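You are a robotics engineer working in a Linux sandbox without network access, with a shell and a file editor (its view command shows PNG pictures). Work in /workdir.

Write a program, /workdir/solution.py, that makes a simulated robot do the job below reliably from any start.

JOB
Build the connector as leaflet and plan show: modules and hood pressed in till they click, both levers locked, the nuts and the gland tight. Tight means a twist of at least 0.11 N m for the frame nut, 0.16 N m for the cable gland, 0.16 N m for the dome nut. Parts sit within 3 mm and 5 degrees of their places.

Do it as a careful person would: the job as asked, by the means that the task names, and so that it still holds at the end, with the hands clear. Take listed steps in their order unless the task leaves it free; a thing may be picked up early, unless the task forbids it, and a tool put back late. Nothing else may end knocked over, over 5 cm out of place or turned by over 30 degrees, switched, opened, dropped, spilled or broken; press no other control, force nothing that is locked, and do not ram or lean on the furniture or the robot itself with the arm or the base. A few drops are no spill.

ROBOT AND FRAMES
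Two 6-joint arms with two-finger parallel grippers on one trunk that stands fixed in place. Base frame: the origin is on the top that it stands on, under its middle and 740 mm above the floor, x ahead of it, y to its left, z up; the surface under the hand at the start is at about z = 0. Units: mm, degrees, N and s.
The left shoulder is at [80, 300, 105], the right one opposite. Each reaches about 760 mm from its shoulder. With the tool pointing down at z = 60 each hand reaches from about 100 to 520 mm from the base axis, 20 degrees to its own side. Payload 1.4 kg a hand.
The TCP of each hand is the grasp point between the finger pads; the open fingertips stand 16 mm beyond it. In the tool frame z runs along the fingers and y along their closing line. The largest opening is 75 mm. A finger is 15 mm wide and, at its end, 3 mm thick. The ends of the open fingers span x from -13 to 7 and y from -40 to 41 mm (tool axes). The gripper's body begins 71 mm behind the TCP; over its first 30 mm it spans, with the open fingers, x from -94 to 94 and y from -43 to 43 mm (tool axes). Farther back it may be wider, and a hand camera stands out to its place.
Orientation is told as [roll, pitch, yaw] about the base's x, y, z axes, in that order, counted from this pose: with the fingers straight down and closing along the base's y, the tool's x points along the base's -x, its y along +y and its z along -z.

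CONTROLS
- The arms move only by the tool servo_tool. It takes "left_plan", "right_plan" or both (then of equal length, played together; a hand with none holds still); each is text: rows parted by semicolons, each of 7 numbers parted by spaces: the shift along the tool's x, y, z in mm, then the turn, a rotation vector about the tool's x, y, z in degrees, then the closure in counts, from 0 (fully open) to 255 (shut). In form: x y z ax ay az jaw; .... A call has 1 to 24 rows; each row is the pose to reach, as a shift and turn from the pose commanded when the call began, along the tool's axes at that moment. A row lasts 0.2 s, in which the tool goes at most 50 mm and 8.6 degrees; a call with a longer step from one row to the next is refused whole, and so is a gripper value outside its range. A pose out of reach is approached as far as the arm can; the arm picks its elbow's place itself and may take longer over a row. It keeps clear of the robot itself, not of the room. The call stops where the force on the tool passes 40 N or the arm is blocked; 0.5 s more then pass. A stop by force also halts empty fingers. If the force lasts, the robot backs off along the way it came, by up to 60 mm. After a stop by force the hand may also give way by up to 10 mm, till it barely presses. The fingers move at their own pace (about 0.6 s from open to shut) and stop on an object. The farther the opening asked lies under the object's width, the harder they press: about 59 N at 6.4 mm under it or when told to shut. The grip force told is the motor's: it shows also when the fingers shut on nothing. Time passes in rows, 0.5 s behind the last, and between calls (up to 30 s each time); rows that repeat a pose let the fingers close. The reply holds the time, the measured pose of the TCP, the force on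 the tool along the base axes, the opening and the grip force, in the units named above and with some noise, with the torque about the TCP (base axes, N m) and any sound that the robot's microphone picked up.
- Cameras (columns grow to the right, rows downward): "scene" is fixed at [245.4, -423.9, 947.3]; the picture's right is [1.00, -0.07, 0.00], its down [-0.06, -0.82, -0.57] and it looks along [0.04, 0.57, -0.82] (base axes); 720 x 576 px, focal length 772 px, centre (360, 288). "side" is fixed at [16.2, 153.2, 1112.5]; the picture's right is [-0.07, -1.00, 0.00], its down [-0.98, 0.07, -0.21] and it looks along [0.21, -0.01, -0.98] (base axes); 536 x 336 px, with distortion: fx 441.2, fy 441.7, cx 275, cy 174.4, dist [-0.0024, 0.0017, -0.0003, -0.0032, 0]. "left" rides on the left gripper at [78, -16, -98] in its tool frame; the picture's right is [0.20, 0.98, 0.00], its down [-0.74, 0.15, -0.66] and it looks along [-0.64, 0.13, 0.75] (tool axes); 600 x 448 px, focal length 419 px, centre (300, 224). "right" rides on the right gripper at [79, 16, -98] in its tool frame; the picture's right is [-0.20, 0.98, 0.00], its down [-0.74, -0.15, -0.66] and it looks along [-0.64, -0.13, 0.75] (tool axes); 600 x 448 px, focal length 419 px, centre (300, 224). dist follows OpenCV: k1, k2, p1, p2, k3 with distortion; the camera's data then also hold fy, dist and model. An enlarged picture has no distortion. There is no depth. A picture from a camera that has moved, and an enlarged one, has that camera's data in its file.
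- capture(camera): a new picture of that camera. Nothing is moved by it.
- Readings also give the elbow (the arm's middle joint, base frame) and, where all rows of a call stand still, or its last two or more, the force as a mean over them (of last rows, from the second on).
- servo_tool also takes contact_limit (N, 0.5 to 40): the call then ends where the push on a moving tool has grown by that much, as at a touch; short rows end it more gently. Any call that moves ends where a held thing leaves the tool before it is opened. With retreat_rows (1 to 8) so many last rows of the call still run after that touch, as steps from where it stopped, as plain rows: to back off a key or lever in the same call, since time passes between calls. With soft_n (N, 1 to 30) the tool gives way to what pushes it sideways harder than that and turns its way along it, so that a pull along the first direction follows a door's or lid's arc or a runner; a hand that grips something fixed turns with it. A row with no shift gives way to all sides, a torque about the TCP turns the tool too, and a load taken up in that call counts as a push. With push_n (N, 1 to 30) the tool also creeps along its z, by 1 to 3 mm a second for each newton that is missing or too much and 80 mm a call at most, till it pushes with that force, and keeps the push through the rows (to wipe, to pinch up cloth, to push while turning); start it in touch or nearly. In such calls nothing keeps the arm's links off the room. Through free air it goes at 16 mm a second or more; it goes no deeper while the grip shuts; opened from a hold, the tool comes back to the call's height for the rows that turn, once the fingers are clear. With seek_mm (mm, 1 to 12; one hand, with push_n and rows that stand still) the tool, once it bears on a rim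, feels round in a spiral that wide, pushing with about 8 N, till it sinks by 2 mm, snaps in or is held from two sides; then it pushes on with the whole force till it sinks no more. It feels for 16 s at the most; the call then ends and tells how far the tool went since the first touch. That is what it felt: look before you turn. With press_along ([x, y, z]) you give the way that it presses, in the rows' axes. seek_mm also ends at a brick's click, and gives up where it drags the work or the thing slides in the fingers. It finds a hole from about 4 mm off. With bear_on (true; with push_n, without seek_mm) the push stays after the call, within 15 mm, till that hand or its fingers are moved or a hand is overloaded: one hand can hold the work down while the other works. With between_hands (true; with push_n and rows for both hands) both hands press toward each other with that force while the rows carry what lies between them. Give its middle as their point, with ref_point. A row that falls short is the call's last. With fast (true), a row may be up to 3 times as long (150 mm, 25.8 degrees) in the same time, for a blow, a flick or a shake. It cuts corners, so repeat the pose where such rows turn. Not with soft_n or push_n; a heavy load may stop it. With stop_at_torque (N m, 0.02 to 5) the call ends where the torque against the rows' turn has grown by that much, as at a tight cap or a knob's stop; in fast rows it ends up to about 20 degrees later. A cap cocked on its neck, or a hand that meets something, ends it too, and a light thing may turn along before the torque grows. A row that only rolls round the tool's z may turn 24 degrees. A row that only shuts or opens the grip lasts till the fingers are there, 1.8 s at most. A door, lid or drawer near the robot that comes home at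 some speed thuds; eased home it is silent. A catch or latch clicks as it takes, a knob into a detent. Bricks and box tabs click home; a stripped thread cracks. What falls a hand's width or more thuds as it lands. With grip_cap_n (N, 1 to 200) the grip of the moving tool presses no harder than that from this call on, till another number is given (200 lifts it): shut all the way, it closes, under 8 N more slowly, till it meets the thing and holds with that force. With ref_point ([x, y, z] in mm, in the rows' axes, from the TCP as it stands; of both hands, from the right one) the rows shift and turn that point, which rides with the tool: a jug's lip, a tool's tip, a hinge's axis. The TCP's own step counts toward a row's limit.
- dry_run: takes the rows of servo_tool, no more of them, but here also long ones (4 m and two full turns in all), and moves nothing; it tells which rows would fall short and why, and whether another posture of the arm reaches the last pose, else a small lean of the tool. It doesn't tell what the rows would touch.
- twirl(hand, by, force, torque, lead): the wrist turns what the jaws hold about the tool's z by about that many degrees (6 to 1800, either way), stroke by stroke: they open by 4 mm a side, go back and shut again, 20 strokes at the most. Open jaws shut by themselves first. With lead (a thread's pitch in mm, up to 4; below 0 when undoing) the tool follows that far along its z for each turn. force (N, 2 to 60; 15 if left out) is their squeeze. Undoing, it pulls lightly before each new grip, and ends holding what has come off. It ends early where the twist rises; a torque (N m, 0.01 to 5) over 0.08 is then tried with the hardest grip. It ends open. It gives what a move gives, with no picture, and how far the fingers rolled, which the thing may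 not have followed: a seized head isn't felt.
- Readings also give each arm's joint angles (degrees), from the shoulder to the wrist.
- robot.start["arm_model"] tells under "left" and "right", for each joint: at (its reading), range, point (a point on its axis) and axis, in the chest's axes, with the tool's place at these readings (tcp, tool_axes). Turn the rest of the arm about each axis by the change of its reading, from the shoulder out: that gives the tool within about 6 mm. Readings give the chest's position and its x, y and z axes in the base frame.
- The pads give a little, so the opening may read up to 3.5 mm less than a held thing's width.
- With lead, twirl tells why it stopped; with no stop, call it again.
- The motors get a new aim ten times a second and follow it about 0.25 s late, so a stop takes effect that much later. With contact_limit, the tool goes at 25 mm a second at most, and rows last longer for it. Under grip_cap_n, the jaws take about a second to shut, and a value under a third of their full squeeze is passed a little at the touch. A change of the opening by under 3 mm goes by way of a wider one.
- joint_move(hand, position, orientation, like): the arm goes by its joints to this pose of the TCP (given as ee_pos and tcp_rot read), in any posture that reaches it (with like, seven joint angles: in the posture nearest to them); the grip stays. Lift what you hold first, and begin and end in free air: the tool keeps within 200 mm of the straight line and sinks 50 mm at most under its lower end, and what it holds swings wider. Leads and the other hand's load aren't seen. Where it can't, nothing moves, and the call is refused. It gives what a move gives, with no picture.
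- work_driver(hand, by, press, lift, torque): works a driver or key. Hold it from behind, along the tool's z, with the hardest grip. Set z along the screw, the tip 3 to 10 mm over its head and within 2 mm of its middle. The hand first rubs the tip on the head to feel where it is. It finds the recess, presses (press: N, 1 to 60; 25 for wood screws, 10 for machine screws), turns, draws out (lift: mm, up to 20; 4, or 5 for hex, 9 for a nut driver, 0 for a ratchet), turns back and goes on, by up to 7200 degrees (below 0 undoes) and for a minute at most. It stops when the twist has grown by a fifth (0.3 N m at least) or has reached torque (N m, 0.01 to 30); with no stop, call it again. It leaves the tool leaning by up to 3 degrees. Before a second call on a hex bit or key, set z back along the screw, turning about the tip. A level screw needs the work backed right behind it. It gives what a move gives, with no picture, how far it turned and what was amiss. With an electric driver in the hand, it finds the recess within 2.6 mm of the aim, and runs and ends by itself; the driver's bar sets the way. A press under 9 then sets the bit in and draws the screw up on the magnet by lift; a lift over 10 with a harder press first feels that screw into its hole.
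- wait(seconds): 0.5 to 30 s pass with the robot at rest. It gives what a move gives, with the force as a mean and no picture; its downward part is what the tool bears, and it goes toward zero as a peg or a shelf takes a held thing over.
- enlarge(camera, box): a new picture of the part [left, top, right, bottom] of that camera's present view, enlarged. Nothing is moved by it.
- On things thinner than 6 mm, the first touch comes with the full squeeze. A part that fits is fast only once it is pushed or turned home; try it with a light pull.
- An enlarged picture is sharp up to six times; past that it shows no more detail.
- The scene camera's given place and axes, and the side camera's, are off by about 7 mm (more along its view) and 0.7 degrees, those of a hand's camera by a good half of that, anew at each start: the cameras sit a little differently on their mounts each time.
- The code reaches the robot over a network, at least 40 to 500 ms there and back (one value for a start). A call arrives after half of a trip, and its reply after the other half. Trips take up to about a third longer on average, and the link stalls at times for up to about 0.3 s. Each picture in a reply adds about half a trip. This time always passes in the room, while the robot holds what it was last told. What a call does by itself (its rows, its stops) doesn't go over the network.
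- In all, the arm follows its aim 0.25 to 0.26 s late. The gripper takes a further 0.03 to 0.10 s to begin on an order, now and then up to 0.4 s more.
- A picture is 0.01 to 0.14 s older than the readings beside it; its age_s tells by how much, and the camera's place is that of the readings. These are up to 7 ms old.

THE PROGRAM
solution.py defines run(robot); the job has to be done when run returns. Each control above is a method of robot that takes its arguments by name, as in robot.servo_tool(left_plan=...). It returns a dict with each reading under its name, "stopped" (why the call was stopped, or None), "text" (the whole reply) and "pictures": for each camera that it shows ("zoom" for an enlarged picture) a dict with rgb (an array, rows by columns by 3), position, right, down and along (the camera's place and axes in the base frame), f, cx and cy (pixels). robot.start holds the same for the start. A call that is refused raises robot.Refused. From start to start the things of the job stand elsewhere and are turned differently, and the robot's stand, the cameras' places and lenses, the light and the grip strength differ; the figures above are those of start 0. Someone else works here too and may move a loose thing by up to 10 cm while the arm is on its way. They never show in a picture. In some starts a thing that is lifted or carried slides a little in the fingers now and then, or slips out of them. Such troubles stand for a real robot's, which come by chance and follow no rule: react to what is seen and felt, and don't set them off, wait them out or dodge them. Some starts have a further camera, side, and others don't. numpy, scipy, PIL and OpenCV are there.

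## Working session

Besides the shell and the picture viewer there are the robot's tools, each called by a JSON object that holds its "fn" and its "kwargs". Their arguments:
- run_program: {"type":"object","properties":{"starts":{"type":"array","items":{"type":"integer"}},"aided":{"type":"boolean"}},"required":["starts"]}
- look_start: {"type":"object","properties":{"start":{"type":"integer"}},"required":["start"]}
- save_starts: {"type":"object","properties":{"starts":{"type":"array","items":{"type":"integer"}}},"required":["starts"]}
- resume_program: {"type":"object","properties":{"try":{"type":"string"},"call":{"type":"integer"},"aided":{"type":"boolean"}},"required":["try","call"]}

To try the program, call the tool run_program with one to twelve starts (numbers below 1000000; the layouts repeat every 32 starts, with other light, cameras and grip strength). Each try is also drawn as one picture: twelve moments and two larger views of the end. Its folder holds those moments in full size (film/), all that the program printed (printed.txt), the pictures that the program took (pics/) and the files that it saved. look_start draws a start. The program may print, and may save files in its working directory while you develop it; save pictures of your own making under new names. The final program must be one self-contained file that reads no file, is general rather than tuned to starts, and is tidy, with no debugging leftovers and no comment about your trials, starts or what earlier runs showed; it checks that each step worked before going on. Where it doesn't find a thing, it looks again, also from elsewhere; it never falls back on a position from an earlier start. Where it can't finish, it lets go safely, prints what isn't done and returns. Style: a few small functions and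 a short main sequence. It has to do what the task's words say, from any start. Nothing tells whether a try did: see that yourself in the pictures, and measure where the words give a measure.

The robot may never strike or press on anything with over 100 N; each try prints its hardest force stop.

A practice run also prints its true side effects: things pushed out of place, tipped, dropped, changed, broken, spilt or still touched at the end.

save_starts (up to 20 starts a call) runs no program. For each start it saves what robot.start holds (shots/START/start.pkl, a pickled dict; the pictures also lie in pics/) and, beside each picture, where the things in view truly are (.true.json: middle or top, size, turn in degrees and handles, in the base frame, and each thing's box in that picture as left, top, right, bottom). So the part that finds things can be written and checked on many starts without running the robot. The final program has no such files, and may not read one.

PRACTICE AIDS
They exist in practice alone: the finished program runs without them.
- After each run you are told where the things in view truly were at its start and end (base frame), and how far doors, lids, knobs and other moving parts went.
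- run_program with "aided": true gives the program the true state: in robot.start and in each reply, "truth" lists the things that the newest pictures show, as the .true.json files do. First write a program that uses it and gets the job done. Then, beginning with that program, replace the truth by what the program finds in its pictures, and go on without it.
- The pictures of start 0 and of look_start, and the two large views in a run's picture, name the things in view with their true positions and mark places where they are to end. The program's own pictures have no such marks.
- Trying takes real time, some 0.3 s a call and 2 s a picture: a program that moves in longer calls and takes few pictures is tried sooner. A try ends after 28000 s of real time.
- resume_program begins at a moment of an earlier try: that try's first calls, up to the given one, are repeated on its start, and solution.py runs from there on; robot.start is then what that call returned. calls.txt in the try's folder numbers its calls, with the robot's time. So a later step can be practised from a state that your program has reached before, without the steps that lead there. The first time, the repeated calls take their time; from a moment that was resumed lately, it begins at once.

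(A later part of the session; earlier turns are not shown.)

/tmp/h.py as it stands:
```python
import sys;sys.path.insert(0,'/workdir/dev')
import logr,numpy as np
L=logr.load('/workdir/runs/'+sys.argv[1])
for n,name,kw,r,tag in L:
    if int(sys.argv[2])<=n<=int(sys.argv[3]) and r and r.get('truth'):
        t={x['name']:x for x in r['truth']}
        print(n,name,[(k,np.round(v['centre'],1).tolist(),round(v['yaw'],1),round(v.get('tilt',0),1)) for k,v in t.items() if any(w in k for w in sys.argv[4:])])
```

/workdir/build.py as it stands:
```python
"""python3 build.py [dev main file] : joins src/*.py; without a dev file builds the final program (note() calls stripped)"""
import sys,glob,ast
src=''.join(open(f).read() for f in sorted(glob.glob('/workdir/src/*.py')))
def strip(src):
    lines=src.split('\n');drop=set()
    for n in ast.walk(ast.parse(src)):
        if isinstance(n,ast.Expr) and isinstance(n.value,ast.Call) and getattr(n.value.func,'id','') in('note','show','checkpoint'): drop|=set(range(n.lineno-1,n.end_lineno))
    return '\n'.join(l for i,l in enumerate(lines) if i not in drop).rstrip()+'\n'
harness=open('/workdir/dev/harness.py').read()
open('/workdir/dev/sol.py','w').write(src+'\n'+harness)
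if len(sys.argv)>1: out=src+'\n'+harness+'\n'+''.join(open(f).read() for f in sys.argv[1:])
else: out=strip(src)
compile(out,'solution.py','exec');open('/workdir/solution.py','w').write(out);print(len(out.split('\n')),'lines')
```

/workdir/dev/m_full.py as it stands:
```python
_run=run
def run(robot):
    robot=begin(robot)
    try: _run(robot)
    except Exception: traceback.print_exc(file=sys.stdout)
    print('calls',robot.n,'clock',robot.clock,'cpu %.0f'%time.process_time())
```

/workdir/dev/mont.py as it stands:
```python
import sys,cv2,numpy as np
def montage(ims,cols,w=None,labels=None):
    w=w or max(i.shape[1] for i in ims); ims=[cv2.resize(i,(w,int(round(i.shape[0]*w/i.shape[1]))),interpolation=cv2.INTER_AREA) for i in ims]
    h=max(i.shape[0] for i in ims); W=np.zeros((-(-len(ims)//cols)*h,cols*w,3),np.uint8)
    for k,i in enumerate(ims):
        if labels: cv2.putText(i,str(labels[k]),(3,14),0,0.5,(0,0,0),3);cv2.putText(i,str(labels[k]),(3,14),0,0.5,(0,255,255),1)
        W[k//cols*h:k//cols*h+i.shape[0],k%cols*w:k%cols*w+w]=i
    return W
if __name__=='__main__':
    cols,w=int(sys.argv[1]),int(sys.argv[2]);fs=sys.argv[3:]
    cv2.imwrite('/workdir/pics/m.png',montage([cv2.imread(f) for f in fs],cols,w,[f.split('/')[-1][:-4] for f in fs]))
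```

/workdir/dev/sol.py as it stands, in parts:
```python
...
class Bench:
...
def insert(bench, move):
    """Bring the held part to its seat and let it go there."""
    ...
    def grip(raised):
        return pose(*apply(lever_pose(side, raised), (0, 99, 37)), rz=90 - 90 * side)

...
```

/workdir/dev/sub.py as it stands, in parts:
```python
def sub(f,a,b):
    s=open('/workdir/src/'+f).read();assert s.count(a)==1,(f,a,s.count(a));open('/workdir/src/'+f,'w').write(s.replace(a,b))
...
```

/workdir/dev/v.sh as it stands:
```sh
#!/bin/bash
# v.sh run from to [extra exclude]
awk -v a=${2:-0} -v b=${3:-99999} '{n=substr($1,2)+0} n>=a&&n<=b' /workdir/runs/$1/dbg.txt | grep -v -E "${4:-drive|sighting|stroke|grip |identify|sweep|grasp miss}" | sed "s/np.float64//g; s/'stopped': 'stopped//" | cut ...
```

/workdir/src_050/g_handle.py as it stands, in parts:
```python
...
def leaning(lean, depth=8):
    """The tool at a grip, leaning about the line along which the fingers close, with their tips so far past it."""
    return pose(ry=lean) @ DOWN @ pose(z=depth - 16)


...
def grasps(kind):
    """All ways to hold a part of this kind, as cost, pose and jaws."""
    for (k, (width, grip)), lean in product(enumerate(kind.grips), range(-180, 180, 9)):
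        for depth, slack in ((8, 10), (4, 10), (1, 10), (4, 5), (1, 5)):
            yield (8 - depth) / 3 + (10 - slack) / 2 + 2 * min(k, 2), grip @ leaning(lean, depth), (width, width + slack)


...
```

```bash
cd /workdir; cat > dev/tr.sh <<'E'
#!/bin/bash
# tr.sh batch [lines before] : context of each trouble and seek
for r in /workdir/runs/$1_*; do echo "== $(basename $r)"; grep -v -E "sighting|stroke|grip |sweep|end |permits|CHECKPOINT" $r/dbg.txt | sed "s/np.float64//g; s/'stopped': 'stopped//" | grep -B${2:-6} "TROUBLE" | cut -c1-175; grep -E " seek " $r/dbg.txt | cut -c1-100; done
E
chmod +x dev/tr.sh; dev/tr.sh 050 9
```

```text
== 050_start160
#665 drive 1 {} [410.1 -103.4 34.2] [-1.90 2.10 -0.90] 40.50 {}
#666 drive 1 {} [410.2 -103.3 34.3] [-0.50 1.10 -0.20] 40.50 {}
#667 drive 1 {} [410.1 -103.0 34.3] [-2.10 1.90 -0.40] 40.50 {}
#668 drive 1 {} [411.1 -104.0 34.6] [7.40 -6.60 0.40] 40.50 {}
#669 drive 1 {} [412.3 -104.3 34.2] [3.20 -2.20 1.00] 40.50 {}
#669 grasp miss [3.15 -0.32 2.99 0.08 0.33 -0.16] [3.20 -2.20 1.00]
#669 gripped 40.50 30.60 [3.15 -0.32 2.99 0.08 0.33 -0.16] [3.20 -2.20 1.00]
#670 drive 1 {} [412.1 -104.4 34.0] [2.00 -1.20 1.50] 40.50 {}
#671 drive 3 {} [411.3 -80.9 67.1] [5.50 -5.00 -0.10] 40.50 {}
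#671 TROUBLE the air module was missed
#635 seek 4.48 [-3.92 0.39 4.48 -0.34 2.40 0.11] [-0.70 0.20 0.10]
== 050_start161
#290 drive 1 {} [287.8 -65.1 107.7] [-1.40 1.20 -0.50] 14.60 {}
#291 drive 1 {} [288.0 -65.7 103.5] [0.50 -0.70 1.30] 14.60 {}
#291 lower 9.50 11.38 [-0.07 -0.43 11.4 0.13 0.10 0.20] [0.50 -0.70 1.30]
#292 drive 2 {} [288.6 -65.1 96.1] [2.60 -1.80 5.10] 14.60 {}
#292 lower 3.00 4.02 [0.50 0.22 4.02 -0.05 0.19 0.39] [2.60 -1.80 5.10]
#293 drive 1 {} [287.9 -65.2 94.2] [0.00 0.00 0.00] 25.60 {}
#294 drive 3 {} [294.2 -54.5 133.9] [6.40 -4.20 2.00] 25.60 {}
#295 work 0.50 [-0.95 0.60 1.49 0.00 0.01 0.29]
#295 seated frame nut 0.31 [0.27 0.54 2.54 -0.20 0.10 -0.18] 0.71
#295 TROUBLE the frame nut is not in its place
#135 seek 17.38 [1.50 -2.38 17.4 -3.60 -1.25 0.04] [1.00 -1.50 0.40]
#139 seek 9.61 [1.07 -0.25 9.61 -11.4 -5.25 -0.03] [-0.10 -0.10 -0.40]
#143 seek 3.30 [1.38 -0.79 3.30 -11.0 -4.87 -0.03] [0.50 0.00 -0.60]
#487 seek 15.46 [-1.91 -2.90 15.5 -2.91 4.69 0.31] [2.40 -3.00 2.70]
#506 seek 4.11 [-4.12 -0.08 4.11 -1.55 1.52 0.49] [-0.80 1.30 -0.10]
== 050_start164
#450 seek 4.53 [-2.32 -0.87 4.53 -1.93 0.88 0.18] [0.00 0.90 -0.40]
#527 seek 16.00 [-1.14 -3.66 16.0 -5.40 2.70 0.37] [2.40 -1.60 2.10]
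#708 seek 0.22 [-0.33 0.75 0.22 1.02 1.34 -0.36] [0.90 1.10 1.00]
== 050_start166
#760 drive 1 {} [367.2 299.9 85.8] [0.70 0.20 0.20] 60.50 {}
#761 drive 1 {} [369.4 296.7 70.5] [0.70 0.50 1.90] 60.50 {}
#762 drive 1 {} [367.5 297.0 64.5] [-3.30 -0.10 -1.30] 60.50 {}
#763 drive 1 {} [368.0 294.5 45.9] [1.50 1.00 1.70] 60.50 {}
#763 grasp miss [0.33 -0.55 0.21 0.07 0.29 0.17] [1.50 1.00 1.70]
#764 drive 1 {} [368.1 294.9 45.5] [1.60 0.40 -0.40] 50.70 {}
#764 gripped 50.70 50.20 [0.75 -0.39 0.58 -0.05 0.19 0.07] [1.60 0.40 -0.40]
#765 drive 3 {} [365.4 294.0 83.4] [-2.60 1.00 -5.90] 50.70 {}
#766 drive 13 {} [364.1 255.9 178.1] [-2.80 -0.40 -2.30] 0.00 { in row 7 (left hand): the held thing left the tool; the commanded pose is now the measured one'}
#767 TROUBLE the left arm was stopped on its way
== 050_start167
#273 drive 2 {} [305.6 119.0 32.1] [0.40 0.20 0.40] 25.70 {}
#274 drive 1 {} [303.1 118.7 29.9] [-4.10 -7.00 -0.80] 25.70 {}
#275 drive 1 {} [305.5 120.8 34.6] [-2.60 -4.00 -1.20] 25.70 {}
#276 drive 1 {} [304.7 119.7 30.7] [1.40 0.60 1.10] 25.70 {}
#276 grasp miss [0.29 -0.38 0.42 -0.17 0.02 0.04] [1.40 0.60 1.10]
#277 drive 1 {} [304.3 120.2 30.7] [1.50 2.40 0.90] 14.50 {}
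#277 gripped 14.50 16 [0.91 -0.55 0.43 0.03 0.00 -0.07] [1.50 2.40 0.90]
#278 drive 3 {} [306.7 120.3 76.1] [-4.30 -6.30 -2.50] 14.50 {}
#279 drive 17 {} [390.1 -98.2 129.5] [-2.00 -0.70 -0.60] 0.20 { in row 11 (right hand): the held thing left the tool; the commanded pose is now the measured one'}
#280 TROUBLE the right arm was stopped on its way
#322 seek 3.24 [2.28 0.61 3.24 0.18 -1.72 -0.24] [-0.80 0.40 -0.30]
#654 seek 4.62 [1.83 -1.00 4.62 -0.62 0.08 -0.46] [0.00 0.80 -0.40]
== 050_start174
#141 gripped 36.60 36.70 [1.03 -0.23 0.12 -0.16 0.35 0.09] [0.80 -0.60 -0.20]
#142 drive 3 {} [122.8 156.4 65.5] [-1.90 2.50 -10.0] 36.60 {'head pan, tilt': [9.9, 64.2]}
#143 drive 13 {} [286.6 93.4 136.7] [-1.20 0.30 -1.00] 36.60 {'head pan, tilt': [9.9, 64.2]}
#144 load frame 0.65 [-0.01 -6.28 0.22 -17.6 0.05 0.43] 36.60
#144 work 0.79 [1.04 2.11 -0.02 0.01 -0.09 0.04]
#145 drive 3 {} [288.8 93.5 109.2] [-4.90 7.00 -3.30] 36.60 {'head pan, tilt': [9.9, 64.2]}
#146 drive 1 {} [288.8 93.5 109.3] [0.90 0.10 -1.60] 36.60 {'head pan, tilt': [9.9, 64.2]}
#147 drive 1 {} [288.6 93.1 109.0] [-0.10 1.60 -1.10] 36.60 {'head pan, tilt': [9.9, 64.2]}
#148 load frame 0.67 [-0.10 -0.12 0.47 -0.58 0.05 -0.08] 36.60
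#148 TROUBLE the frame has shifted in the fingers
--
#836 drive 1 {} [416.3 24.3 38.2] [5.20 -3.10 1.70] 37.20 {'head pan, tilt': [9.9, 64.2]}
#837 drive 1 {} [413.5 22.9 34.1] [5.00 -3.30 -0.10] 37.20 {'head pan, tilt': [9.9, 64.2]}
#838 drive 1 {} [415.4 24.0 37.3] [5.60 -5.10 1.00] 37.20 {'head pan, tilt': [9.9, 64.2]}
#839 drive 1 {} [414.1 23.1 37.3] [-0.80 -0.40 -0.90] 37.20 {'head pan, tilt': [9.9, 64.2]}
#839 grasp miss [0.08 -1.03 0.28 0.12 0.07 -0.01] [-0.80 -0.40 -0.90]
#840 drive 1 {} [414.9 21.9 40.0] [-1.00 0.90 0.10] 0.00 {'head pan, tilt': [9.9, 64.2]}
#840 gripped 0.00 27 [-1.98 -0.26 -1.89 0.02 -0.03 -0.01] [-1.00 0.90 0.10]
#841 drive 1 {} [414.8 22.2 38.6] [1.30 -0.50 0.70] 37.00 {'head pan, tilt': [9.9, 64.2]}
#842 drive 3 {} [413.0 36.2 77.6] [-1.00 -0.10 0.00] 37.00 {'head pan, tilt': [9.9, 64.2]}
#842 TROUBLE the gland was missed
#543 seek 8.38 [-3.34 -0.34 8.38 -0.91 1.42 0.12] [-1.10 0.10 -1.10]
#971 seek -0.70 [3.27 -3.75 -0.70 -1.62 -2.87 -0.16] [-0.70 -0.30 -1.00]
```

```bash
cd /workdir && sed -i "s/'head pan, tilt'[^]]*\]//" runs/050_start174/dbg.txt; dev/v.sh 050_start174 824 865 "sighting|stroke|grip |sweep|end |permits" | cut -c1-130 | head -50; dev/v.sh 050_start160 655 690 "sighting|stroke|grip |sweep|end |permits" | cut -c1-130 | head -40; python3 dev/mont.py 3 500 $(ls runs/050_start174/s08[2-5]*part.jpg) $(ls runs/050_start160/s06[5-7]*part.jpg | head -2) runs/050_start161/s0295_seated.jpg $(ls runs/050_start161/s029[6-9]*identify.jpg | head -1)
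```

```text
#824 drive 17 {} [410.9 -299.7 499.0] [-0.10 1.20 -2.60] 75.00 {}
#826 move gland True gland left (27, 37) 17.72 18.00 [287.3 86.6 119.5]
#827 drive 1 {} [409.5 300.1 501.6] [-0.40 -1.00 -1.50] 62.80 {}
#828 drive 16 {} [417.5 38.7 83.9] [1.10 -0.10 1.30] 62.80 {}
#829 part gland 0.78 [-0.97 -0.38 -0.51 -0.33 -0.32 0.59]
#830 drive 1 {} [417.3 38.4 83.9] [0.30 0.30 0.80] 37.20 {}
#831 drive 1 {} [414.2 36.4 72.7] [5.00 -2.80 2.30] 37.20 {}
#832 drive 1 {} [413.8 35.3 73.2] [3.00 -1.10 0.80] 37.20 {}
#833 drive 1 {} [414.2 36.5 74.4] [-5.70 3.90 -2.60] 37.20 {}
#834 drive 1 {} [415.2 28.0 62.7] [-0.80 -0.20 1.60] 37.20 {}
#835 drive 1 {} [414.8 30.1 55.0] [-6.50 4.40 -2.40] 37.20 {}
#836 drive 1 {} [416.3 24.3 38.2] [5.20 -3.10 1.70] 37.20 {}
#837 drive 1 {} [413.5 22.9 34.1] [5.00 -3.30 -0.10] 37.20 {}
#838 drive 1 {} [415.4 24.0 37.3] [5.60 -5.10 1.00] 37.20 {}
#839 drive 1 {} [414.1 23.1 37.3] [-0.80 -0.40 -0.90] 37.20 {}
#839 grasp miss [0.08 -1.03 0.28 0.12 0.07 -0.01] [-0.80 -0.40 -0.90]
#840 drive 1 {} [414.9 21.9 40.0] [-1.00 0.90 0.10] 0.00 {}
#840 gripped 0.00 27 [-1.98 -0.26 -1.89 0.02 -0.03 -0.01] [-1.00 0.90 0.10]
#841 drive 1 {} [414.8 22.2 38.6] [1.30 -0.50 0.70] 37.00 {}
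#842 drive 3 {} [413.0 36.2 77.6] [-1.00 -0.10 0.00] 37.00 {}
#842 TROUBLE the gland was missed
#843 drive 19 {} [366.8 37.7 199.5] [-1.80 1.20 -1.20] 37.00 {}
#845 identify ['gland'] [416.1 13.0 13.5] -> 0.00 gland -1.00 [415.8 16.1 30.0]
#846 drive 8 {} [417.1 72.8 123.7] [-5.90 0.10 -2.00] 37.00 {}
#848 identify ['gland'] [416.1 13.0 13.5] -> 0.00 gland 1.00 [416.3 13.0 -1.53]
#849 drive 3 {} [361.3 86.5 201.8] [4.30 0.70 0.40] 37.00 {}
#851 identify ['gland'] [429.4 -66.9 18.0] -> 0.65 gland 1.00 [429.6 -72.1 -0.89]
#852 drive 18 {} [409.8 299.5 500.1] [-0.70 -0.20 -3.20] 37.00 {}
#853 drive 13 {} [375.8 -74.5 127.5] [0.50 1.70 1.80] 75.00 {}
#855 identify ['gland'] [429.8 -72.1 14.1] -> 0.78 gland 1.00 [431.7 -70.6 2.66]
#857 move gland True gland right (27, 37) 27.22 27.00 [287.3 86.6 119.5]
#858 drive 1 {} [375.8 -74.9 127.1] [-1.30 -1.20 0.90] 62.90 {}
#859 drive 13 {} [419.9 -82.4 82.0] [-5.30 -1.70 -2.30] 62.90 {}
#860 part gland 0.57 [2.18 -2.05 -0.93 0.07 -0.42 -1.27]
#861 drive 1 {} [420.4 -81.7 82.3] [-0.90 -0.20 1.30] 37.40 {}
#862 drive 1 {} [421.7 -81.7 74.1] [-3.30 -0.80 -1.10] 37.40 {}
#863 drive 1 {} [426.7 -74.6 58.0] [3.50 0.30 2.00] 37.40 {}
#864 drive 1 {} [426.0 -73.6 57.0] [-0.80 -0.10 0.50] 37.40 {}
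#865 drive 1 {} [430.2 -64.1 40.3] [-1.70 -1.60 0.40] 37.40 {}
#655 drive 1 {} [411.4 -80.0 77.7] [0.70 -1.20 0.20] 40.50 {}
#656 drive 1 {} [410.3 -83.6 62.5] [-7.60 7.40 -2.70] 40.50 {}
#657 drive 1 {} [412.8 -84.1 68.7] [9.20 -9.50 1.30] 40.50 {}
#658 drive 1 {} [415.7 -83.5 70.4] [-6.50 4.10 -2.20] 40.50 {}
#659 drive 1 {} [412.3 -84.3 70.9] [0.40 0.10 -0.30] 40.50 {}
#660 drive 1 {} [412.7 -84.2 71.2] [0.20 0.50 -0.50] 40.50 {}
#661 drive 2 {} [412.8 -94.2 57.3] [6.00 -5.00 2.00] 40.50 {}
#662 drive 1 {} [413.3 -95.1 51.4] [7.70 -5.70 1.90] 40.50 {}
#663 drive 1 {} [412.6 -105.2 41.3] [0.50 0.10 0.10] 40.50 {}
#664 drive 1 {} [410.1 -104.2 34.4] [6.60 -5.70 0.80] 40.50 {}
#665 drive 1 {} [410.1 -103.4 34.2] [-1.90 2.10 -0.90] 40.50 {}
#666 drive 1 {} [410.2 -103.3 34.3] [-0.50 1.10 -0.20] 40.50 {}
#667 drive 1 {} [410.1 -103.0 34.3] [-2.10 1.90 -0.40] 40.50 {}
#668 drive 1 {} [411.1 -104.0 34.6] [7.40 -6.60 0.40] 40.50 {}
#669 drive 1 {} [412.3 -104.3 34.2] [3.20 -2.20 1.00] 40.50 {}
#669 grasp miss [3.15 -0.32 2.99 0.08 0.33 -0.16] [3.20 -2.20 1.00]
#669 gripped 40.50 30.60 [3.15 -0.32 2.99 0.08 0.33 -0.16] [3.20 -2.20 1.00]
#670 drive 1 {} [412.1 -104.4 34.0] [2.00 -1.20 1.50] 40.50 {}
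#671 drive 3 {} [411.3 -80.9 67.1] [5.50 -5.00 -0.10] 40.50 {}
#671 TROUBLE the air module was missed
#672 drive 16 {} [410.7 300.2 498.3] [0.40 -1.50 0.60] 40.50 {}
#673 drive 16 {} [393.1 -94.1 157.0] [0.30 -0.80 2.60] 40.80 {}
#675 identify ['air module'] [404.4 -103.2 18.2] -> 0.92 air module 1.00 [403.8 -102.1 -0.09]
#677 move air module True air module right (30.6, 40.6) 26.85 27.00 [274.4 113.9 71.0]
#678 drive 1 {} [392.2 -92.8 157.0] [0.60 0.40 1.10] 66.90 {}
#679 drive 21 {} [413.4 -119.4 80.4] [0.10 0.30 0.40] 66.90 {}
#680 part air module 1.02 [0.99 0.22 1.93 -0.58 -0.89 0.22]
#681 drive 1 {} [413.9 -119.8 80.3] [-0.60 -0.30 0.60] 41.00 {}
#682 drive 1 {} [411.7 -118.9 74.7] [0.80 -0.50 0.50] 41.00 {}
#683 drive 1 {} [413.0 -117.9 75.6] [6.30 2.50 1.70] 41.00 {}
#684 drive 1 {} [413.0 -106.3 62.9] [-3.70 -0.30 0.80] 41.00 {}
#685 drive 1 {} [411.6 -107.4 57.3] [-5.50 -2.10 -0.90] 41.00 {}
#686 drive 1 {} [414.2 -98.5 42.4] [0.10 0.10 1.40] 41.00 {}
#687 drive 1 {} [413.0 -97.8 41.7] [0.20 1.00 -0.30] 41.00 {}
#687 grasp miss [-0.27 0.41 -0.07 -0.08 -0.15 -0.02] [0.20 1.00 -0.30]
#688 drive 1 {} [413.5 -97.5 41.7] [1.60 -0.30 0.20] 30.00 {}
#688 gripped 30.00 30.60 [-0.56 -0.07 0.10 -0.03 -0.26 -0.10] [1.60 -0.30 0.20]
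#689 drive 3 {} [412.9 -98.3 81.4] [4.80 0.50 -0.10] 30.00 {}
#690 drive 14 {} [281.5 119.1 165.0] [-4.80 -7.50 -4.30] 30.00 {}
```

View /workdir/pics/m.png

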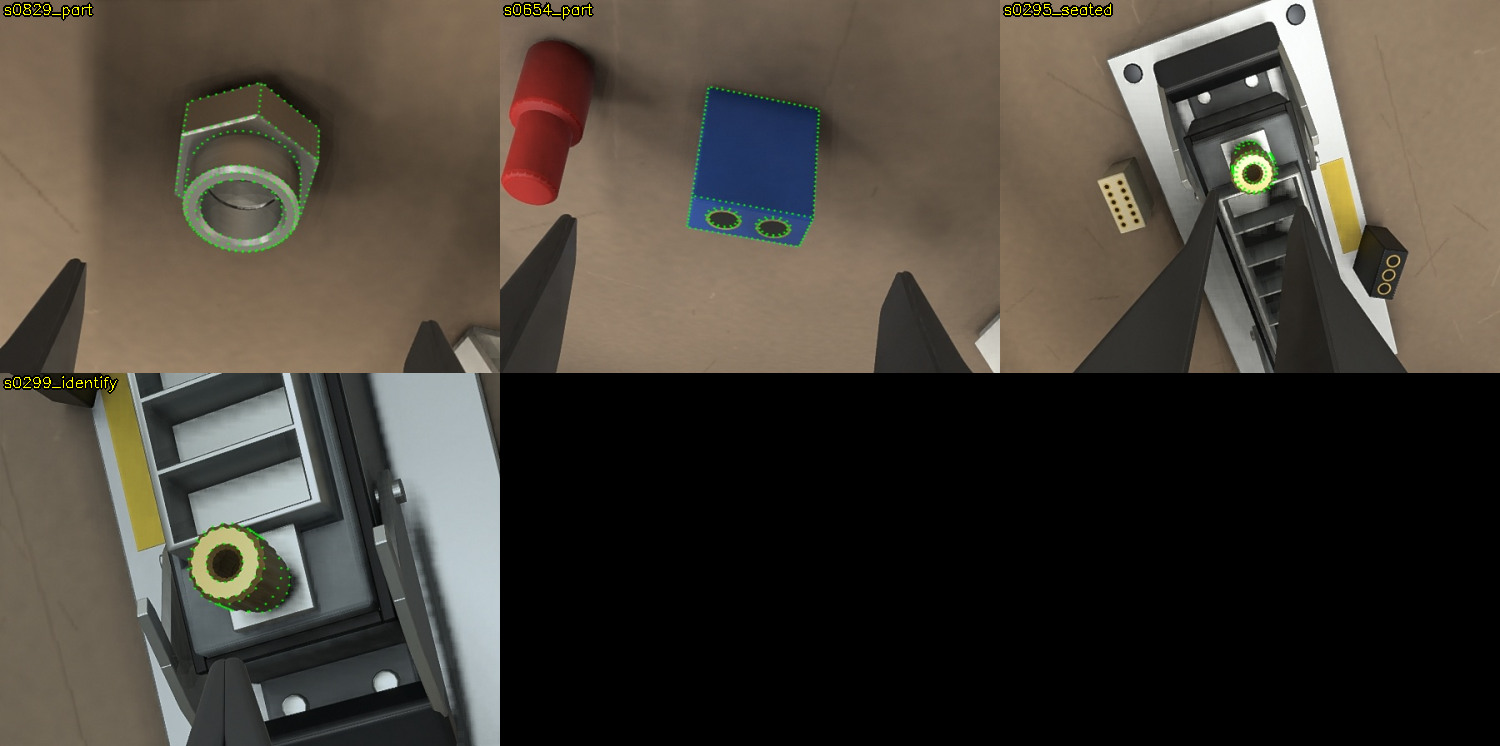

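```bash
cd /workdir && python3 /tmp/h.py 050_start174 826 843 gland | cut -c1-100; python3 /tmp/h.py 050_start161 128 147 "module frame" | cut -c1-100; dev/v.sh 050_start161 120 150 "sighting|stroke|grip |sweep|end |permits" | cut -c1-130
```

```text
826 dry_run [('cable gland', [413.0, 19.0, 16.0], -118.0, 0)]
827 servo_tool [('cable gland', [413.0, 19.0, 16.0], -118.0, 0)]
828 servo_tool [('cable gland', [413.0, 19.0, 16.0], -118.0, 0)]
829 enlarge [('cable gland', [413.0, 19.0, 16.0], -118.0, 0)]
830 servo_tool [('cable gland', [413.0, 19.0, 16.0], -118.0, 0)]
831 servo_tool [('cable gland', [419.0, -10.0, 16.0], -118.0, 1)]
832 servo_tool [('cable gland', [429.0, -65.0, 16.0], -112.0, 0)]
833 servo_tool [('cable gland', [429.0, -65.0, 16.0], -112.0, 0)]
834 servo_tool [('cable gland', [429.0, -65.0, 16.0], -112.0, 0)]
835 servo_tool [('cable gland', [429.0, -65.0, 16.0], -112.0, 0)]
836 servo_tool [('cable gland', [429.0, -65.0, 16.0], -112.0, 0)]
837 servo_tool [('cable gland', [429.0, -65.0, 16.0], -112.0, 0)]
838 servo_tool [('cable gland', [429.0, -65.0, 16.0], -112.0, 0)]
839 servo_tool [('cable gland', [429.0, -65.0, 16.0], -112.0, 0)]
840 servo_tool [('cable gland', [429.0, -65.0, 16.0], -112.0, 0)]
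841 servo_tool [('cable gland', [429.0, -65.0, 16.0], -112.0, 0)]
842 servo_tool [('cable gland', [429.0, -65.0, 16.0], -112.0, 0)]
843 servo_tool [('cable gland', [429.0, -65.0, 16.0], -112.0, 0)]
128 servo_tool [('module frame', [283.0, -11.0, 85.0], -90.0, 1)]
129 servo_tool [('module frame', [283.0, -12.0, 83.0], -90.0, 1)]
130 servo_tool [('module frame', [282.0, -12.0, 83.0], -90.0, 1)]
131 servo_tool [('module frame', [282.0, -12.0, 83.0], -90.0, 1)]
132 servo_tool [('module frame', [282.0, -13.0, 83.0], -90.0, 1)]
133 joint_move [('module frame', [282.0, -13.0, 83.0], -90.0, 1)]
134 servo_tool [('module frame', [283.0, -14.0, 83.0], -90.0, 2)]
135 joint_move [('module frame', [283.0, -14.0, 83.0], -90.0, 2)]
136 servo_tool [('module frame', [283.0, -14.0, 83.0], -90.0, 3)]
137 joint_move [('module frame', [283.0, -14.0, 83.0], -90.0, 3)]
138 servo_tool [('module frame', [281.0, -10.0, 76.0], -91.0, 9)]
139 joint_move [('module frame', [281.0, -10.0, 76.0], -91.0, 9)]
140 servo_tool [('module frame', [282.0, -10.0, 76.0], -91.0, 9)]
141 joint_move [('module frame', [282.0, -10.0, 76.0], -91.0, 9)]
142 servo_tool [('module frame', [282.0, -10.0, 70.0], -90.0, 6)]
143 joint_move [('module frame', [282.0, -10.0, 70.0], -90.0, 6)]
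144 servo_tool [('module frame', [283.0, -10.0, 67.0], -90.0, 0)]
145 servo_tool [('module frame', [283.0, -10.0, 67.0], -90.0, 0)]
146 capture [('module frame', [283.0, -10.0, 67.0], -90.0, 0)]
147 dry_run [('module frame', [283.0, -10.0, 67.0], -90.0, 0)]
#120 drive 1 {} [404.5 73.9 28.5] [0.80 -0.70 1.10] 46.70 {}
#120 grasp miss [-0.15 -0.34 0.19 0.08 0.11 0.14] [0.80 -0.70 1.10]
#121 drive 1 {} [404.7 73.5 28.5] [1.20 -0.80 1.00] 36.80 {}
#121 gripped 36.80 36.70 [-0.56 -0.50 0.31 -0.02 0.31 0.04] [1.20 -0.80 1.00]
#122 drive 3 {} [403.1 75.1 65.1] [-0.50 0.70 -2.90] 36.80 {}
#123 drive 11 {} [287.7 1.80 128.2] [1.70 -2.50 1.30] 36.80 {}
#124 load frame 0.62 [-0.05 0.72 0.38 0.19 -0.41 0.45] 36.80
#124 work 0.73 [-0.75 -0.43 0.00 0.00 -0.09 0.05]
#125 drive 2 {} [287.0 1.60 104.7] [3.50 -4.10 0.50] 36.80 {}
#126 load frame 0.67 [-0.18 0.73 0.50 -0.13 0.53 -0.11] 36.80
#126 work 0.70 [-0.65 0.19 0.32 0.01 -0.04 0.14]
#127 drive 1 {} [287.2 0.90 103.5] [-2.50 3.20 -1.90] 36.80 {}
#128 drive 1 {} [288.0 1.60 103.0] [-2.20 3.50 -1.20] 36.80 {}
#129 drive 1 {} [288.2 0.40 101.2] [-0.10 0.50 -2.30] 36.80 {}
#130 drive 1 {} [287.9 0.90 101.9] [-0.60 1.20 -2.90] 36.80 {}
#131 drive 1 {} [287.5 0.70 101.8] [-0.50 0.60 -1.80] 36.80 {}
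#132 drive 1 {} [288.5 1.10 101.4] [3.80 -6.60 2.20] 36.80 {}
#132 lower 13.17 17.68 [0.95 0.28 17.7 -0.23 -0.08 0.15] [3.80 -6.60 2.20]
#134 drive 3 {'push_n': 6, 'seek_mm': 4, 'press_along': [0.159, -0.006, 0.987]} [289.0 0.60 98.9] [0.90 -0.30 9.50] 36.80 {'the le
#135 seek 17.38 [1.50 -2.38 17.4 -3.60 -1.25 0.04] [1.00 -1.50 0.40]
#136 drive 2 {} [288.5 0.40 99.3] [1.80 -2.90 6.70] 36.80 {}
#136 lower 7.33 16.77 [1.79 -2.20 16.8 -4.10 -1.65 0.01] [1.80 -2.90 6.70]
#138 drive 3 {'push_n': 6, 'seek_mm': 4, 'press_along': [0.225, -0.032, 0.974]} [286.3 5.50 89.5] [-1.40 2.80 -1.60] 36.80 { in ro
#139 seek 9.61 [1.07 -0.25 9.61 -11.4 -5.25 -0.03] [-0.10 -0.10 -0.40]
#140 drive 2 {} [286.6 4.90 88.5] [0.20 -0.60 4.50] 36.80 {}
#140 lower 1.50 8.85 [1.61 -0.78 8.85 -11.5 -5.35 -0.01] [0.20 -0.60 4.50]
#142 drive 3 {'push_n': 6, 'seek_mm': 4, 'press_along': [0.348, -0.096, 0.932]} [286.7 4.60 83.2] [0.80 -0.30 -1.40] 36.80 { in ro
#143 seek 3.30 [1.38 -0.79 3.30 -11.0 -4.87 -0.03] [0.50 0.00 -0.60]
#144 drive 1 {} [286.6 4.60 83.1] [0.00 -0.20 -0.20] 47.60 {}
#145 drive 3 {} [281.6 20.2 122.0] [0.40 1.70 -2.40] 47.60 {}
#146 work 0.60 [-0.14 -0.42 0.28 -0.00 -0.01 0.13]
#146 seated frame 0.69 [1.09 0.82 0.42 -0.24 0.67 0.02] 0.61
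#146 CHECKPOINT 01 clock 285.00 cpu 51.94
#148 move frame nut True frame nut left (16, 26) 8.73 9.00 [296.5 51.0 75.0]
#149 drive 1 {} [281.9 20.3 122.8] [0.20 -0.80 0.30] 51.60 {}
#150 drive 16 {} [422.7 293.5 69.7] [1.30 0.20 2.00] 51.60 {}
```

```bash
cd /workdir && cat > /tmp/e.py <<'E'
import sys;sys.path.insert(0,'dev')
from sub import *
sub('g_handle.py','''            yield (8 - depth) / 3 + (10 - slack) / 2 + 2 * min(k, 2), grip @ leaning(lean, depth), (width, width + slack)
''','''            if 2 * kind.middle[2] - grip[2, 3] + depth > 6:
                cost = (8 - depth) / 3 + (10 - slack) / 2 + 2 * min(k, 2)
                yield cost, grip @ leaning(lean, depth), (width, width + slack)
''')
sub('g_handle.py','''    """All ways to hold a part of this kind, as cost, pose and jaws."""''','''    """All ways to hold a part of this kind with enough of it between the pads, as cost, pose and jaws."""''')
E
python3 /tmp/e.py && python3 build.py dev/m_full.py && grep -n "def extras" -A8 dev/harness.py
```

```text
2069 lines
70:def extras(r):
71-    d={k:(v[:110] if isinstance(v,str) else v) for k,v in r.items() if not any(k.startswith(x) for x in('left_','right_','chest','text','pictures','truth','left joints','right joints','stopped in','clock','arm_model')) and v is not None}
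72-    w=DEV.get('watch')
73-    if w and 'truth' in r: d['T']=[(*map(int,t['centre']),*((t['now'],) if 'now' in t else (int(t['yaw']),t['tilt']))) for t in r['truth'] if any(n in t['name'] for n in w) and t['centre'][2]>30]
74-    return d
75-def offline(run,ck):
76-    R=type('R',(),dict(n=0,Refused=Exception));DEV['robot']=R;b=restore(f'/workdir/runs/{run}/ck_{ck}.pkl');DEV['robot']=None;return b
77-def why(bench,arm,q,opening=None):
78-    hand,links=arm.balls(q,opening);balls=np.vstack([hand,links[6:]-(0,0,0,8)]);out=[]
```

```bash
cd /workdir && sed -i "s/'clock','arm_model'))/'clock','arm_model','head'))/" dev/harness.py && python3 build.py dev/m_full.py && rm -rf src_051 && cp -r src src_051; df -h /workdir | tail -1
```

```text
2069 lines
/dev/vda        252G  9.5G   72G  12% /
```

{"fn": "run_program", "kwargs": {"starts": [162,170,171,173,176,177], "aided": true}}

```text
start 162: the program ran to its end; ended at 1654 s after 989 calls; force stops 0; side effects: none; picture: runs/051_start162/film.png
truly, at the start (base frame, mm): module frame middle [154.0, 510.0, 11.0], turned -153.0 degrees; sealing bung middle [360.0, -59.0, 20.0], turned 168.0 degrees; frame nut middle [150.0, 201.0, 13.0], turned -148.0 degrees; frame nut middle [262.0, 372.0, 13.0], turned -77.0 degrees; power module middle [189.0, 132.0, 18.0], turned 57.0 degrees; air module middle [346.0, 340.0, 18.0], turned 125.0 degrees; signal module middle [466.0, -124.0, 18.0], turned -35.0 degrees; signal module middle [343.0, -200.0, 18.0], turned -15.0 degrees; air module middle [371.0, -112.0, 18.0], turned -104.0 degrees; power module middle [381.0, 228.0, 18.0], turned -90.0 degrees; connector hood middle [363.0, 460.0, 33.0], turned -97.0 degrees; cable gland middle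 [428.0, 298.0, 16.0], turned 140.0 degrees; dome nut middle [139.0, 35.0, 11.0], turned -68.0 degrees; left locking lever middle [283.0, 279.0, 41.0], turned to 35.0 degrees (shut 0.0, open 35.0); leaflet middle [582.0, 404.0, 133.0], turned -95.0 degrees; right locking lever middle [283.0, 101.0, 41.0], turned to 35.0 degrees (shut 0.0, open 35.0)
truly, at the end (base frame, mm): module frame middle [283.0, 190.0, 67.0], turned -90.0 degrees; sealing bung middle [283.0, 190.0, 145.0], turned 174.0 degrees; frame nut middle [283.0, 254.0, 83.0], turned 160.0 degrees; frame nut middle [283.0, 127.0, 83.0], turned -173.0 degrees; power module middle [283.0, 148.0, 78.0], turned 90.0 degrees; air module middle [283.0, 216.0, 78.0], turned 90.0 degrees; signal module middle [283.0, 199.0, 78.0], turned -90.0 degrees; signal module middle [283.0, 182.0, 78.0], turned 91.0 degrees; air module middle [283.0, 165.0, 78.0], turned -90.0 degrees; connector hood middle [283.0, 190.0, 91.0], turned 90.0 degrees; cable gland middle [283.0, 190.0, 131.0], turned 60.0 degrees; dome nut middle [283.0, 190.0, 146.0], turned -8.0 degrees; left locking lever middle [283.0, 272.0, 66.0], turned to 0.0 degrees (shut 0.0, open 35.0)
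truly, parts that move: left locking lever turns from 0 (shut) to 35 (open) degrees: 35 at the start, -0 to 35 on the way, 0 at the end; right locking lever turns from 0 (shut) to 35 (open) degrees: 35 at the start, -0 to 35 on the way, -0 at the end
The connector is built.
calls 989 clock 1653.7 cpu 159

start 170: the program ran to its end; ended at 1768 s after 1095 calls; force stops 0; side effects: none; picture: runs/051_start170/film.png
truly, at the start (base frame, mm): module frame middle [130.0, 450.0, 11.0], turned -36.0 degrees; sealing bung middle [443.0, -82.0, 20.0], turned 70.0 degrees; frame nut middle [375.0, 489.0, 13.0], turned -97.0 degrees; frame nut middle [389.0, 329.0, 13.0], turned 26.0 degrees; power module middle [488.0, 260.0, 18.0], turned -58.0 degrees; air module middle [386.0, 382.0, 18.0], turned 140.0 degrees; signal module middle [329.0, 6.0, 18.0], turned -125.0 degrees; signal module middle [208.0, 217.0, 18.0], turned -158.0 degrees; air module middle [382.0, 275.0, 18.0], turned -128.0 degrees; power module middle [437.0, 70.0, 18.0], turned 68.0 degrees; connector hood middle [314.0, 727.0, 33.0], turned 90.0 degrees; cable gland middle [102.0, -18.0, 16.0], turned 111.0 degrees; dome nut middle [402.0, 150.0, 11.0], turned 82.0 degrees; left locking lever middle [283.0, 379.0, 41.0], turned to 35.0 degrees (shut 0.0, open 35.0); right locking lever middle [283.0, 201.0, 41.0], turned to 35.0 degrees (shut 0.0, open 35.0); leaflet middle [540.0, 524.0, 133.0], turned -89.0 degrees
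truly, at the end (base frame, mm): module frame middle [283.0, 290.0, 67.0], turned 90.0 degrees; sealing bung middle [283.0, 290.0, 145.0], turned 126.0 degrees; frame nut middle [283.0, 227.0, 83.0], turned -172.0 degrees; air module middle [283.0, 264.0, 78.0], turned 90.0 degrees; signal module middle [283.0, 281.0, 78.0], turned 90.0 degrees; signal module middle [283.0, 298.0, 78.0], turned 91.0 degrees; power module middle [283.0, 247.0, 78.0], turned -90.0 degrees; connector hood middle [283.0, 290.0, 91.0], turned 90.0 degrees; cable gland middle [283.0, 290.0, 131.0], turned -89.0 degrees; dome nut middle [283.0, 290.0, 146.0], turned 48.0 degrees
truly, parts that move: left locking lever turns from 0 (shut) to 35 (open) degrees: 35 at the start, -0 to 35 on the way, 0 at the end; right locking lever turns from 0 (shut) to 35 (open) degrees: 35 at the start, -0 to 35 on the way, 0 at the end
Trouble: the frame nut is not where it was
Trouble: the work cannot be made out
The connector is built.
calls 1095 clock 1768.1 cpu 142

start 171: the program ran to its end; ended at 1878 s after 1071 calls; force stops 0; side effects: none; picture: runs/051_start171/film.png
truly, at the start (base frame, mm): module frame middle [199.0, 206.0, 11.0], turned 144.0 degrees; sealing bung middle [200.0, -312.0, 20.0], turned 84.0 degrees; frame nut middle [400.0, 163.0, 13.0], turned -43.0 degrees; frame nut middle [277.0, 103.0, 13.0], turned 45.0 degrees; power module middle [317.0, -274.0, 18.0], turned -177.0 degrees; air module middle [327.0, -445.0, 18.0], turned 30.0 degrees; signal module middle [422.0, -378.0, 18.0], turned 169.0 degrees; signal module middle [422.0, -525.0, 18.0], turned 67.0 degrees; air module middle [200.0, -105.0, 18.0], turned -139.0 degrees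; power module middle [362.0, -147.0, 7.0], turned 135.0 degrees; connector hood middle [384.0, 28.0, 33.0], turned -73.0 degrees; cable gland middle [137.0, -35.0, 16.0], turned -126.0 degrees; dome nut middle [379.0, -269.0, 11.0], turned 105.0 degrees; right locking lever middle [283.0, -199.0, 41.0], turned to 35.0 degrees (shut 0.0, open 35.0); module holder middle [263.0, -365.0, 9.0], turned -90.0 degrees; module plan middle [576.0, -398.0, 89.0], turned -80.0 degrees
truly, at the end (base frame, mm): module frame middle [283.0, -110.0, 67.0], turned 90.0 degrees; sealing bung middle [283.0, -110.0, 145.0], turned -152.0 degrees; frame nut middle [283.0, -173.0, 83.0], turned -105.0 degrees; power module middle [283.0, -153.0, 78.0], turned -90.0 degrees; air module middle [283.0, -85.0, 78.0], turned 90.0 degrees; signal module middle [283.0, -119.0, 78.0], turned -90.0 degrees; signal module middle [283.0, -102.0, 78.0], turned 90.0 degrees; power module middle [283.0, -68.0, 78.0], turned -90.0 degrees; connector hood middle [283.0, -110.0, 91.0], turned -90.0 degrees; cable gland middle [283.0, -110.0, 131.0], turned -180.0 degrees; dome nut middle [283.0, -110.0, 146.0], turned 100.0 degrees
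truly, parts that move: right locking lever turns from 0 (shut) to 35 (open) degrees: 35 at the start, -0 to 35 on the way, -0 at the end; left locking lever turns from 0 (shut) to 35 (open) degrees: 35 at the start, 0.1 to 35 on the way, 0.1 at the end
The connector is built.
calls 1071 clock 1877.6 cpu 144

start 173: the program ran to its end; ended at 1665 s after 1039 calls; force stops 0; side effects: none; picture: runs/051_start173/film.png
truly, at the start (base frame, mm): module frame middle [245.0, 390.0, 11.0], turned -172.0 degrees; sealing bung middle [198.0, 157.0, 20.0], turned -173.0 degrees; frame nut middle [155.0, 193.0, 13.0], turned 161.0 degrees; frame nut middle [345.0, 420.0, 13.0], turned -145.0 degrees; power module middle [394.0, 108.0, 18.0], turned -169.0 degrees; air module middle [57.0, 59.0, 18.0], turned 164.0 degrees; signal module middle [335.0, -217.0, 18.0], turned 19.0 degrees; signal module middle [391.0, 63.0, 18.0], turned 101.0 degrees; air module middle [119.0, -71.0, 18.0], turned -78.0 degrees; power module middle [169.0, 248.0, 18.0], turned -68.0 degrees; connector hood middle [404.0, 242.0, 33.0], turned 83.0 degrees; cable gland middle [424.0, -29.0, 16.0], turned 27.0 degrees; dome nut middle [371.0, -153.0, 11.0], turned 24.0 degrees; left locking lever middle [283.0, 229.0, 41.0], turned to 35.0 degrees (shut 0.0, open 35.0); leaflet middle [609.0, 284.0, 133.0], turned -94.0 degrees; module holder middle [263.0, -115.0, 9.0], turned -90.0 degrees
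truly, at the end (base frame, mm): module frame middle [283.0, 140.0, 67.0], turned 90.0 degrees; sealing bung middle [283.0, 140.0, 145.0], turned 158.0 degrees; frame nut middle [283.0, 204.0, 83.0], turned 73.0 degrees; frame nut middle [283.0, 77.0, 83.0], turned 114.0 degrees; power module middle [283.0, 183.0, 78.0], turned 89.0 degrees; air module middle [283.0, 166.0, 78.0], turned -90.0 degrees; signal module middle [283.0, 132.0, 78.0], turned 90.0 degrees; signal module middle [283.0, 149.0, 78.0], turned 90.0 degrees; air module middle [283.0, 115.0, 78.0], turned -90.0 degrees; power module middle [283.0, 98.0, 78.0], turned -90.0 degrees; connector hood middle [283.0, 140.0, 91.0], turned 90.0 degrees; cable gland middle [283.0, 140.0, 131.0], turned 59.0 degrees; dome nut middle [283.0, 140.0, 146.0], turned 48.0 degrees
truly, parts that move: left locking lever turns from 0 (shut) to 35 (open) degrees: 35 at the start, -0 to 35 on the way, 0 at the end; right locking lever turns from 0 (shut) to 35 (open) degrees: 35 at the start, 0.2 to 35 on the way, 0.2 at the end
The connector is built.
calls 1039 clock 1665.1 cpu 157

start 176: the program ran to its end; ended at 1795 s after 972 calls; force stops 0; side effects: none; picture: runs/051_start176/film.png
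truly, at the start (base frame, mm): module frame middle [171.0, 481.0, 11.0], turned -46.0 degrees; sealing bung middle [452.0, 69.0, 20.0], turned 99.0 degrees; frame nut middle [242.0, 598.0, 13.0], turned 178.0 degrees; frame nut middle [287.0, 488.0, 13.0], turned 120.0 degrees; power module middle [109.0, 50.0, 18.0], turned 17.0 degrees; air module middle [157.0, 192.0, 18.0], turned -40.0 degrees; signal module middle [328.0, -205.0, 18.0], turned 64.0 degrees; signal module middle [182.0, -29.0, 18.0], turned -64.0 degrees; air module middle [404.0, 222.0, 18.0], turned -154.0 degrees; power module middle [115.0, -86.0, 18.0], turned -3.0 degrees; connector hood middle [408.0, 341.0, 33.0], turned 68.0 degrees; cable gland middle [397.0, 0.0, 16.0], turned 46.0 degrees; dome nut middle [155.0, 117.0, 11.0], turned 130.0 degrees; left locking lever middle [283.0, 279.0, 41.0], turned to 35.0 degrees (shut 0.0, open 35.0); leaflet middle [580.0, 408.0, 133.0], turned -90.0 degrees; right locking lever middle [283.0, 101.0, 41.0], turned to 35.0 degrees (shut 0.0, open 35.0)
truly, at the end (base frame, mm): module frame middle [283.0, 190.0, 67.0], turned 90.0 degrees; sealing bung middle [283.0, 190.0, 145.0], turned 125.0 degrees; frame nut middle [283.0, 127.0, 83.0], turned 47.0 degrees; frame nut middle [283.0, 254.0, 83.0], turned 33.0 degrees; power module middle [283.0, 148.0, 78.0], turned 90.0 degrees; air module middle [283.0, 165.0, 78.0], turned -90.0 degrees; signal module middle [283.0, 182.0, 78.0], turned 90.0 degrees; air module middle [283.0, 216.0, 78.0], turned 90.0 degrees; power module middle [283.0, 233.0, 78.0], turned -90.0 degrees; connector hood middle [283.0, 190.0, 91.0], turned -90.0 degrees; cable gland middle [283.0, 190.0, 131.0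], turned 90.0 degrees; dome nut middle [283.0, 190.0, 146.0], turned -137.0 degrees; left locking lever middle [283.0, 272.0, 66.0], turned to 0.0 degrees (shut 0.0, open 35.0); leaflet middle [580.0, 408.0, 133.0], turned -90.0 degrees
truly, parts that move: left locking lever turns from 0 (shut) to 35 (open) degrees: 35 at the start, 0 to 35 on the way, 0 at the end; right locking lever turns from 0 (shut) to 35 (open) degrees: 35 at the start, -0 to 35 on the way, 0.1 at the end
Trouble: the power module cannot be got at
The connector is built.
calls 972 clock 1794.8 cpu 155

start 177: the program ran to its end; ended at 1596 s after 1005 calls; force stops 0; side effects: none; picture: runs/051_start177/film.png
truly, at the start (base frame, mm): module frame middle [202.0, 220.0, 11.0], turned -178.0 degrees; sealing bung middle [413.0, -83.0, 20.0], turned -86.0 degrees; frame nut middle [410.0, 56.0, 13.0], turned -143.0 degrees; frame nut middle [247.0, 377.0, 13.0], turned 98.0 degrees; power module middle [237.0, 35.0, 26.0], turned 138.0 degrees; air module middle [419.0, -33.0, 18.0], turned -176.0 degrees; signal module middle [161.0, -410.0, 18.0], turned 174.0 degrees; signal module middle [366.0, -3.0, 18.0], turned 128.0 degrees; air module middle [185.0, -106.0, 18.0], turned 102.0 degrees; power module middle [342.0, -306.0, 18.0], turned -133.0 degrees; connector hood middle [343.0, 227.0, 33.0], turned -86.0 degrees; cable gland middle [379.0, -168.0, 16.0], turned 158.0 degrees; dome nut middle [264.0, -436.0, 11.0], turned -57.0 degrees; module plan middle [503.0, -349.0, 89.0], turned -89.0 degrees; module holder middle [263.0, -265.0, 9.0], turned -90.0 degrees; leaflet middle [600.0, 199.0, 133.0], turned -95.0 degrees
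truly, at the end (base frame, mm): module frame middle [283.0, -10.0, 67.0], turned 90.0 degrees; sealing bung middle [283.0, -10.0, 145.0], turned -58.0 degrees; frame nut middle [283.0, 54.0, 83.0], turned 140.0 degrees; frame nut middle [283.0, -73.0, 83.0], turned -88.0 degrees; power module middle [283.0, -53.0, 78.0], turned -90.0 degrees; air module middle [283.0, 15.0, 78.0], turned -90.0 degrees; signal module middle [283.0, -19.0, 78.0], turned 90.0 degrees; air module middle [283.0, -36.0, 78.0], turned 90.0 degrees; power module middle [283.0, 32.0, 78.0], turned -90.0 degrees; connector hood middle [283.0, -10.0, 91.0], turned -90.0 degrees; cable gland middle [283.0, -10.0, 131.0], turned -180.0 degrees; dome nut middle [283.0, -10.0, 146.0], turned 34.0 degrees
truly, parts that move: right locking lever turns from 0 (shut) to 35 (open) degrees: 35 at the start, -0 to 35 on the way, 0 at the end; left locking lever turns from 0 (shut) to 35 (open) degrees: 35 at the start, -0 to 35 on the way, -0 at the end
The connector is built.
calls 1005 clock 1596.3 cpu 147
```

```bash
cd /workdir; dev/tr.sh 051 9
```

```text
== 051_start162
#645 seek 5.94 [-2.75 0.08 5.94 -0.58 0.45 -0.99] [2.50 0.00 -0.50]
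== 051_start170
#262 drive 3 {} [276.9 351.2 144.3] [2.30 -0.40 1.20] 32.70 {}
#263 drive 1 {} [277.9 349.9 145.0] [-3.60 -0.20 -2.60] 32.70 {}
#264 drive 1 {} [278.0 350.3 145.7] [-0.80 -0.20 -1.40] 45.50 {}
#265 work 0.56 [-1.84 0.89 0.38 -0.02 -0.05 -0.09]
#265 seated frame nut 0.84 [0.58 0.06 -0.28 -0.05 0.03 0.17] 0.56
#267 move frame nut True frame nut left (16, 26) 8.92 9.00 [283.3 221.1 75.0]
#268 drive 1 {} [278.2 349.9 145.6] [-1.30 -0.70 -0.40] 52.40 {}
#269 drive 9 {} [371.5 483.3 70.5] [0.80 0.00 1.00] 52.40 {}
#270 part frame nut 0.01 [14.7 -12.6 -4.09 0.02 0.02 5.01]
#270 TROUBLE the frame nut is not where it was
--
#779 lower 12.00 18.56 [0.11 0.32 18.6 0.01 -0.10 0.18] [2.30 0.10 5.60]
#780 drive 3 {} [285.9 294.0 152.4] [-0.90 0.00 -5.30] 50.80 {}
#781 drive 1 {} [283.6 293.3 160.6] [-0.50 0.80 -3.90] 50.80 {}
#782 drive 6 {} [352.7 292.1 160.9] [-2.90 -1.00 -5.00] 50.80 {}
#783 load hood 0.45 [-0.12 -0.18 -0.03 -0.26 0.12 0.02] 50.80
#783 work 0.60 [-0.93 0.18 -0.41 0.01 -0.01 0.16]
#784 drive 9 {} [213.1 295.3 163.3] [0.10 -1.00 -4.50] 50.80 {}
#785 load hood 0.44 [0.03 0.01 -0.01 0.01 0.03 0.03] 50.80
#785 work 0 [0.00 0.00 0.00 0.00 0.00 0.00]
#785 TROUBLE the work cannot be made out
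#706 seek 3.27 [2.97 1.13 3.27 0.78 0.11 0.57] [0.30 -0.30 -1.20]
#1002 seek -0.77 [1.70 -1.36 -0.77 -0.99 -1.75 -0.03] [0.70 0.30 -0.80]
== 051_start171
#159 seek 2.38 [-1.09 0.27 2.38 1.96 -3.59 0.05] [-0.10 -0.70 0.00]
#327 seek 4.01 [2.72 -1.32 4.01 -5.21 -5.43 -4.94] [2.00 -6.00 2.80]
#768 seek 4.27 [-2.29 0.28 4.27 0.74 -0.77 -0.01] [0.00 0.60 0.20]
== 051_start173
#623 seek 1.33 [0.55 -0.87 1.33 1.70 -0.49 0.13] [0.10 -0.10 0.40]
#728 seek 18.28 [-1.68 -0.52 18.3 -1.97 1.32 -0.26] [-0.20 1.10 0.40]
#943 seek -1.81 [3.07 0.88 -1.81 -0.76 -2.10 0.03] [-0.20 0.00 0.20]
== 051_start176
#652 drive 16 {} [277.7 163.4 173.3] [1.10 0.10 0.40] 50.40 {}
#653 work 0.49 [-0.76 0.19 -0.59 -0.06 -0.12 -0.16]
#653 seated air module 0.78 [0.04 0.47 12.4 -1.07 -0.12 -0.47] 0.80
#654 drive 1 {} [277.0 163.7 173.1] [0.90 0.40 -0.90] 13.70 {}
#655 drive 3 {} [279.5 158.1 129.8] [0.50 -0.30 1.80] 13.70 {}
#656 drive 8 {} [279.2 156.6 111.2] [0.90 0.70 17.3] 13.80 {'heard': 'snap'}
#656 pressed [-1.63 -0.49 2.01 0.56 -0.36 -0.13] [0.90 0.70 17.3] snap
#657 drive 3 {} [278.7 158.6 127.8] [-0.20 0.10 -3.30] 13.70 {}
#658 drive 3 {} [276.4 163.4 171.9] [-0.90 0.00 -1.70] 13.70 {}
#658 TROUBLE the power module cannot be got at
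#292 seek 2.66 [0.74 1.52 2.66 -0.28 -0.41 -0.52] [0.10 -0.80 0.00]
== 051_start177
```

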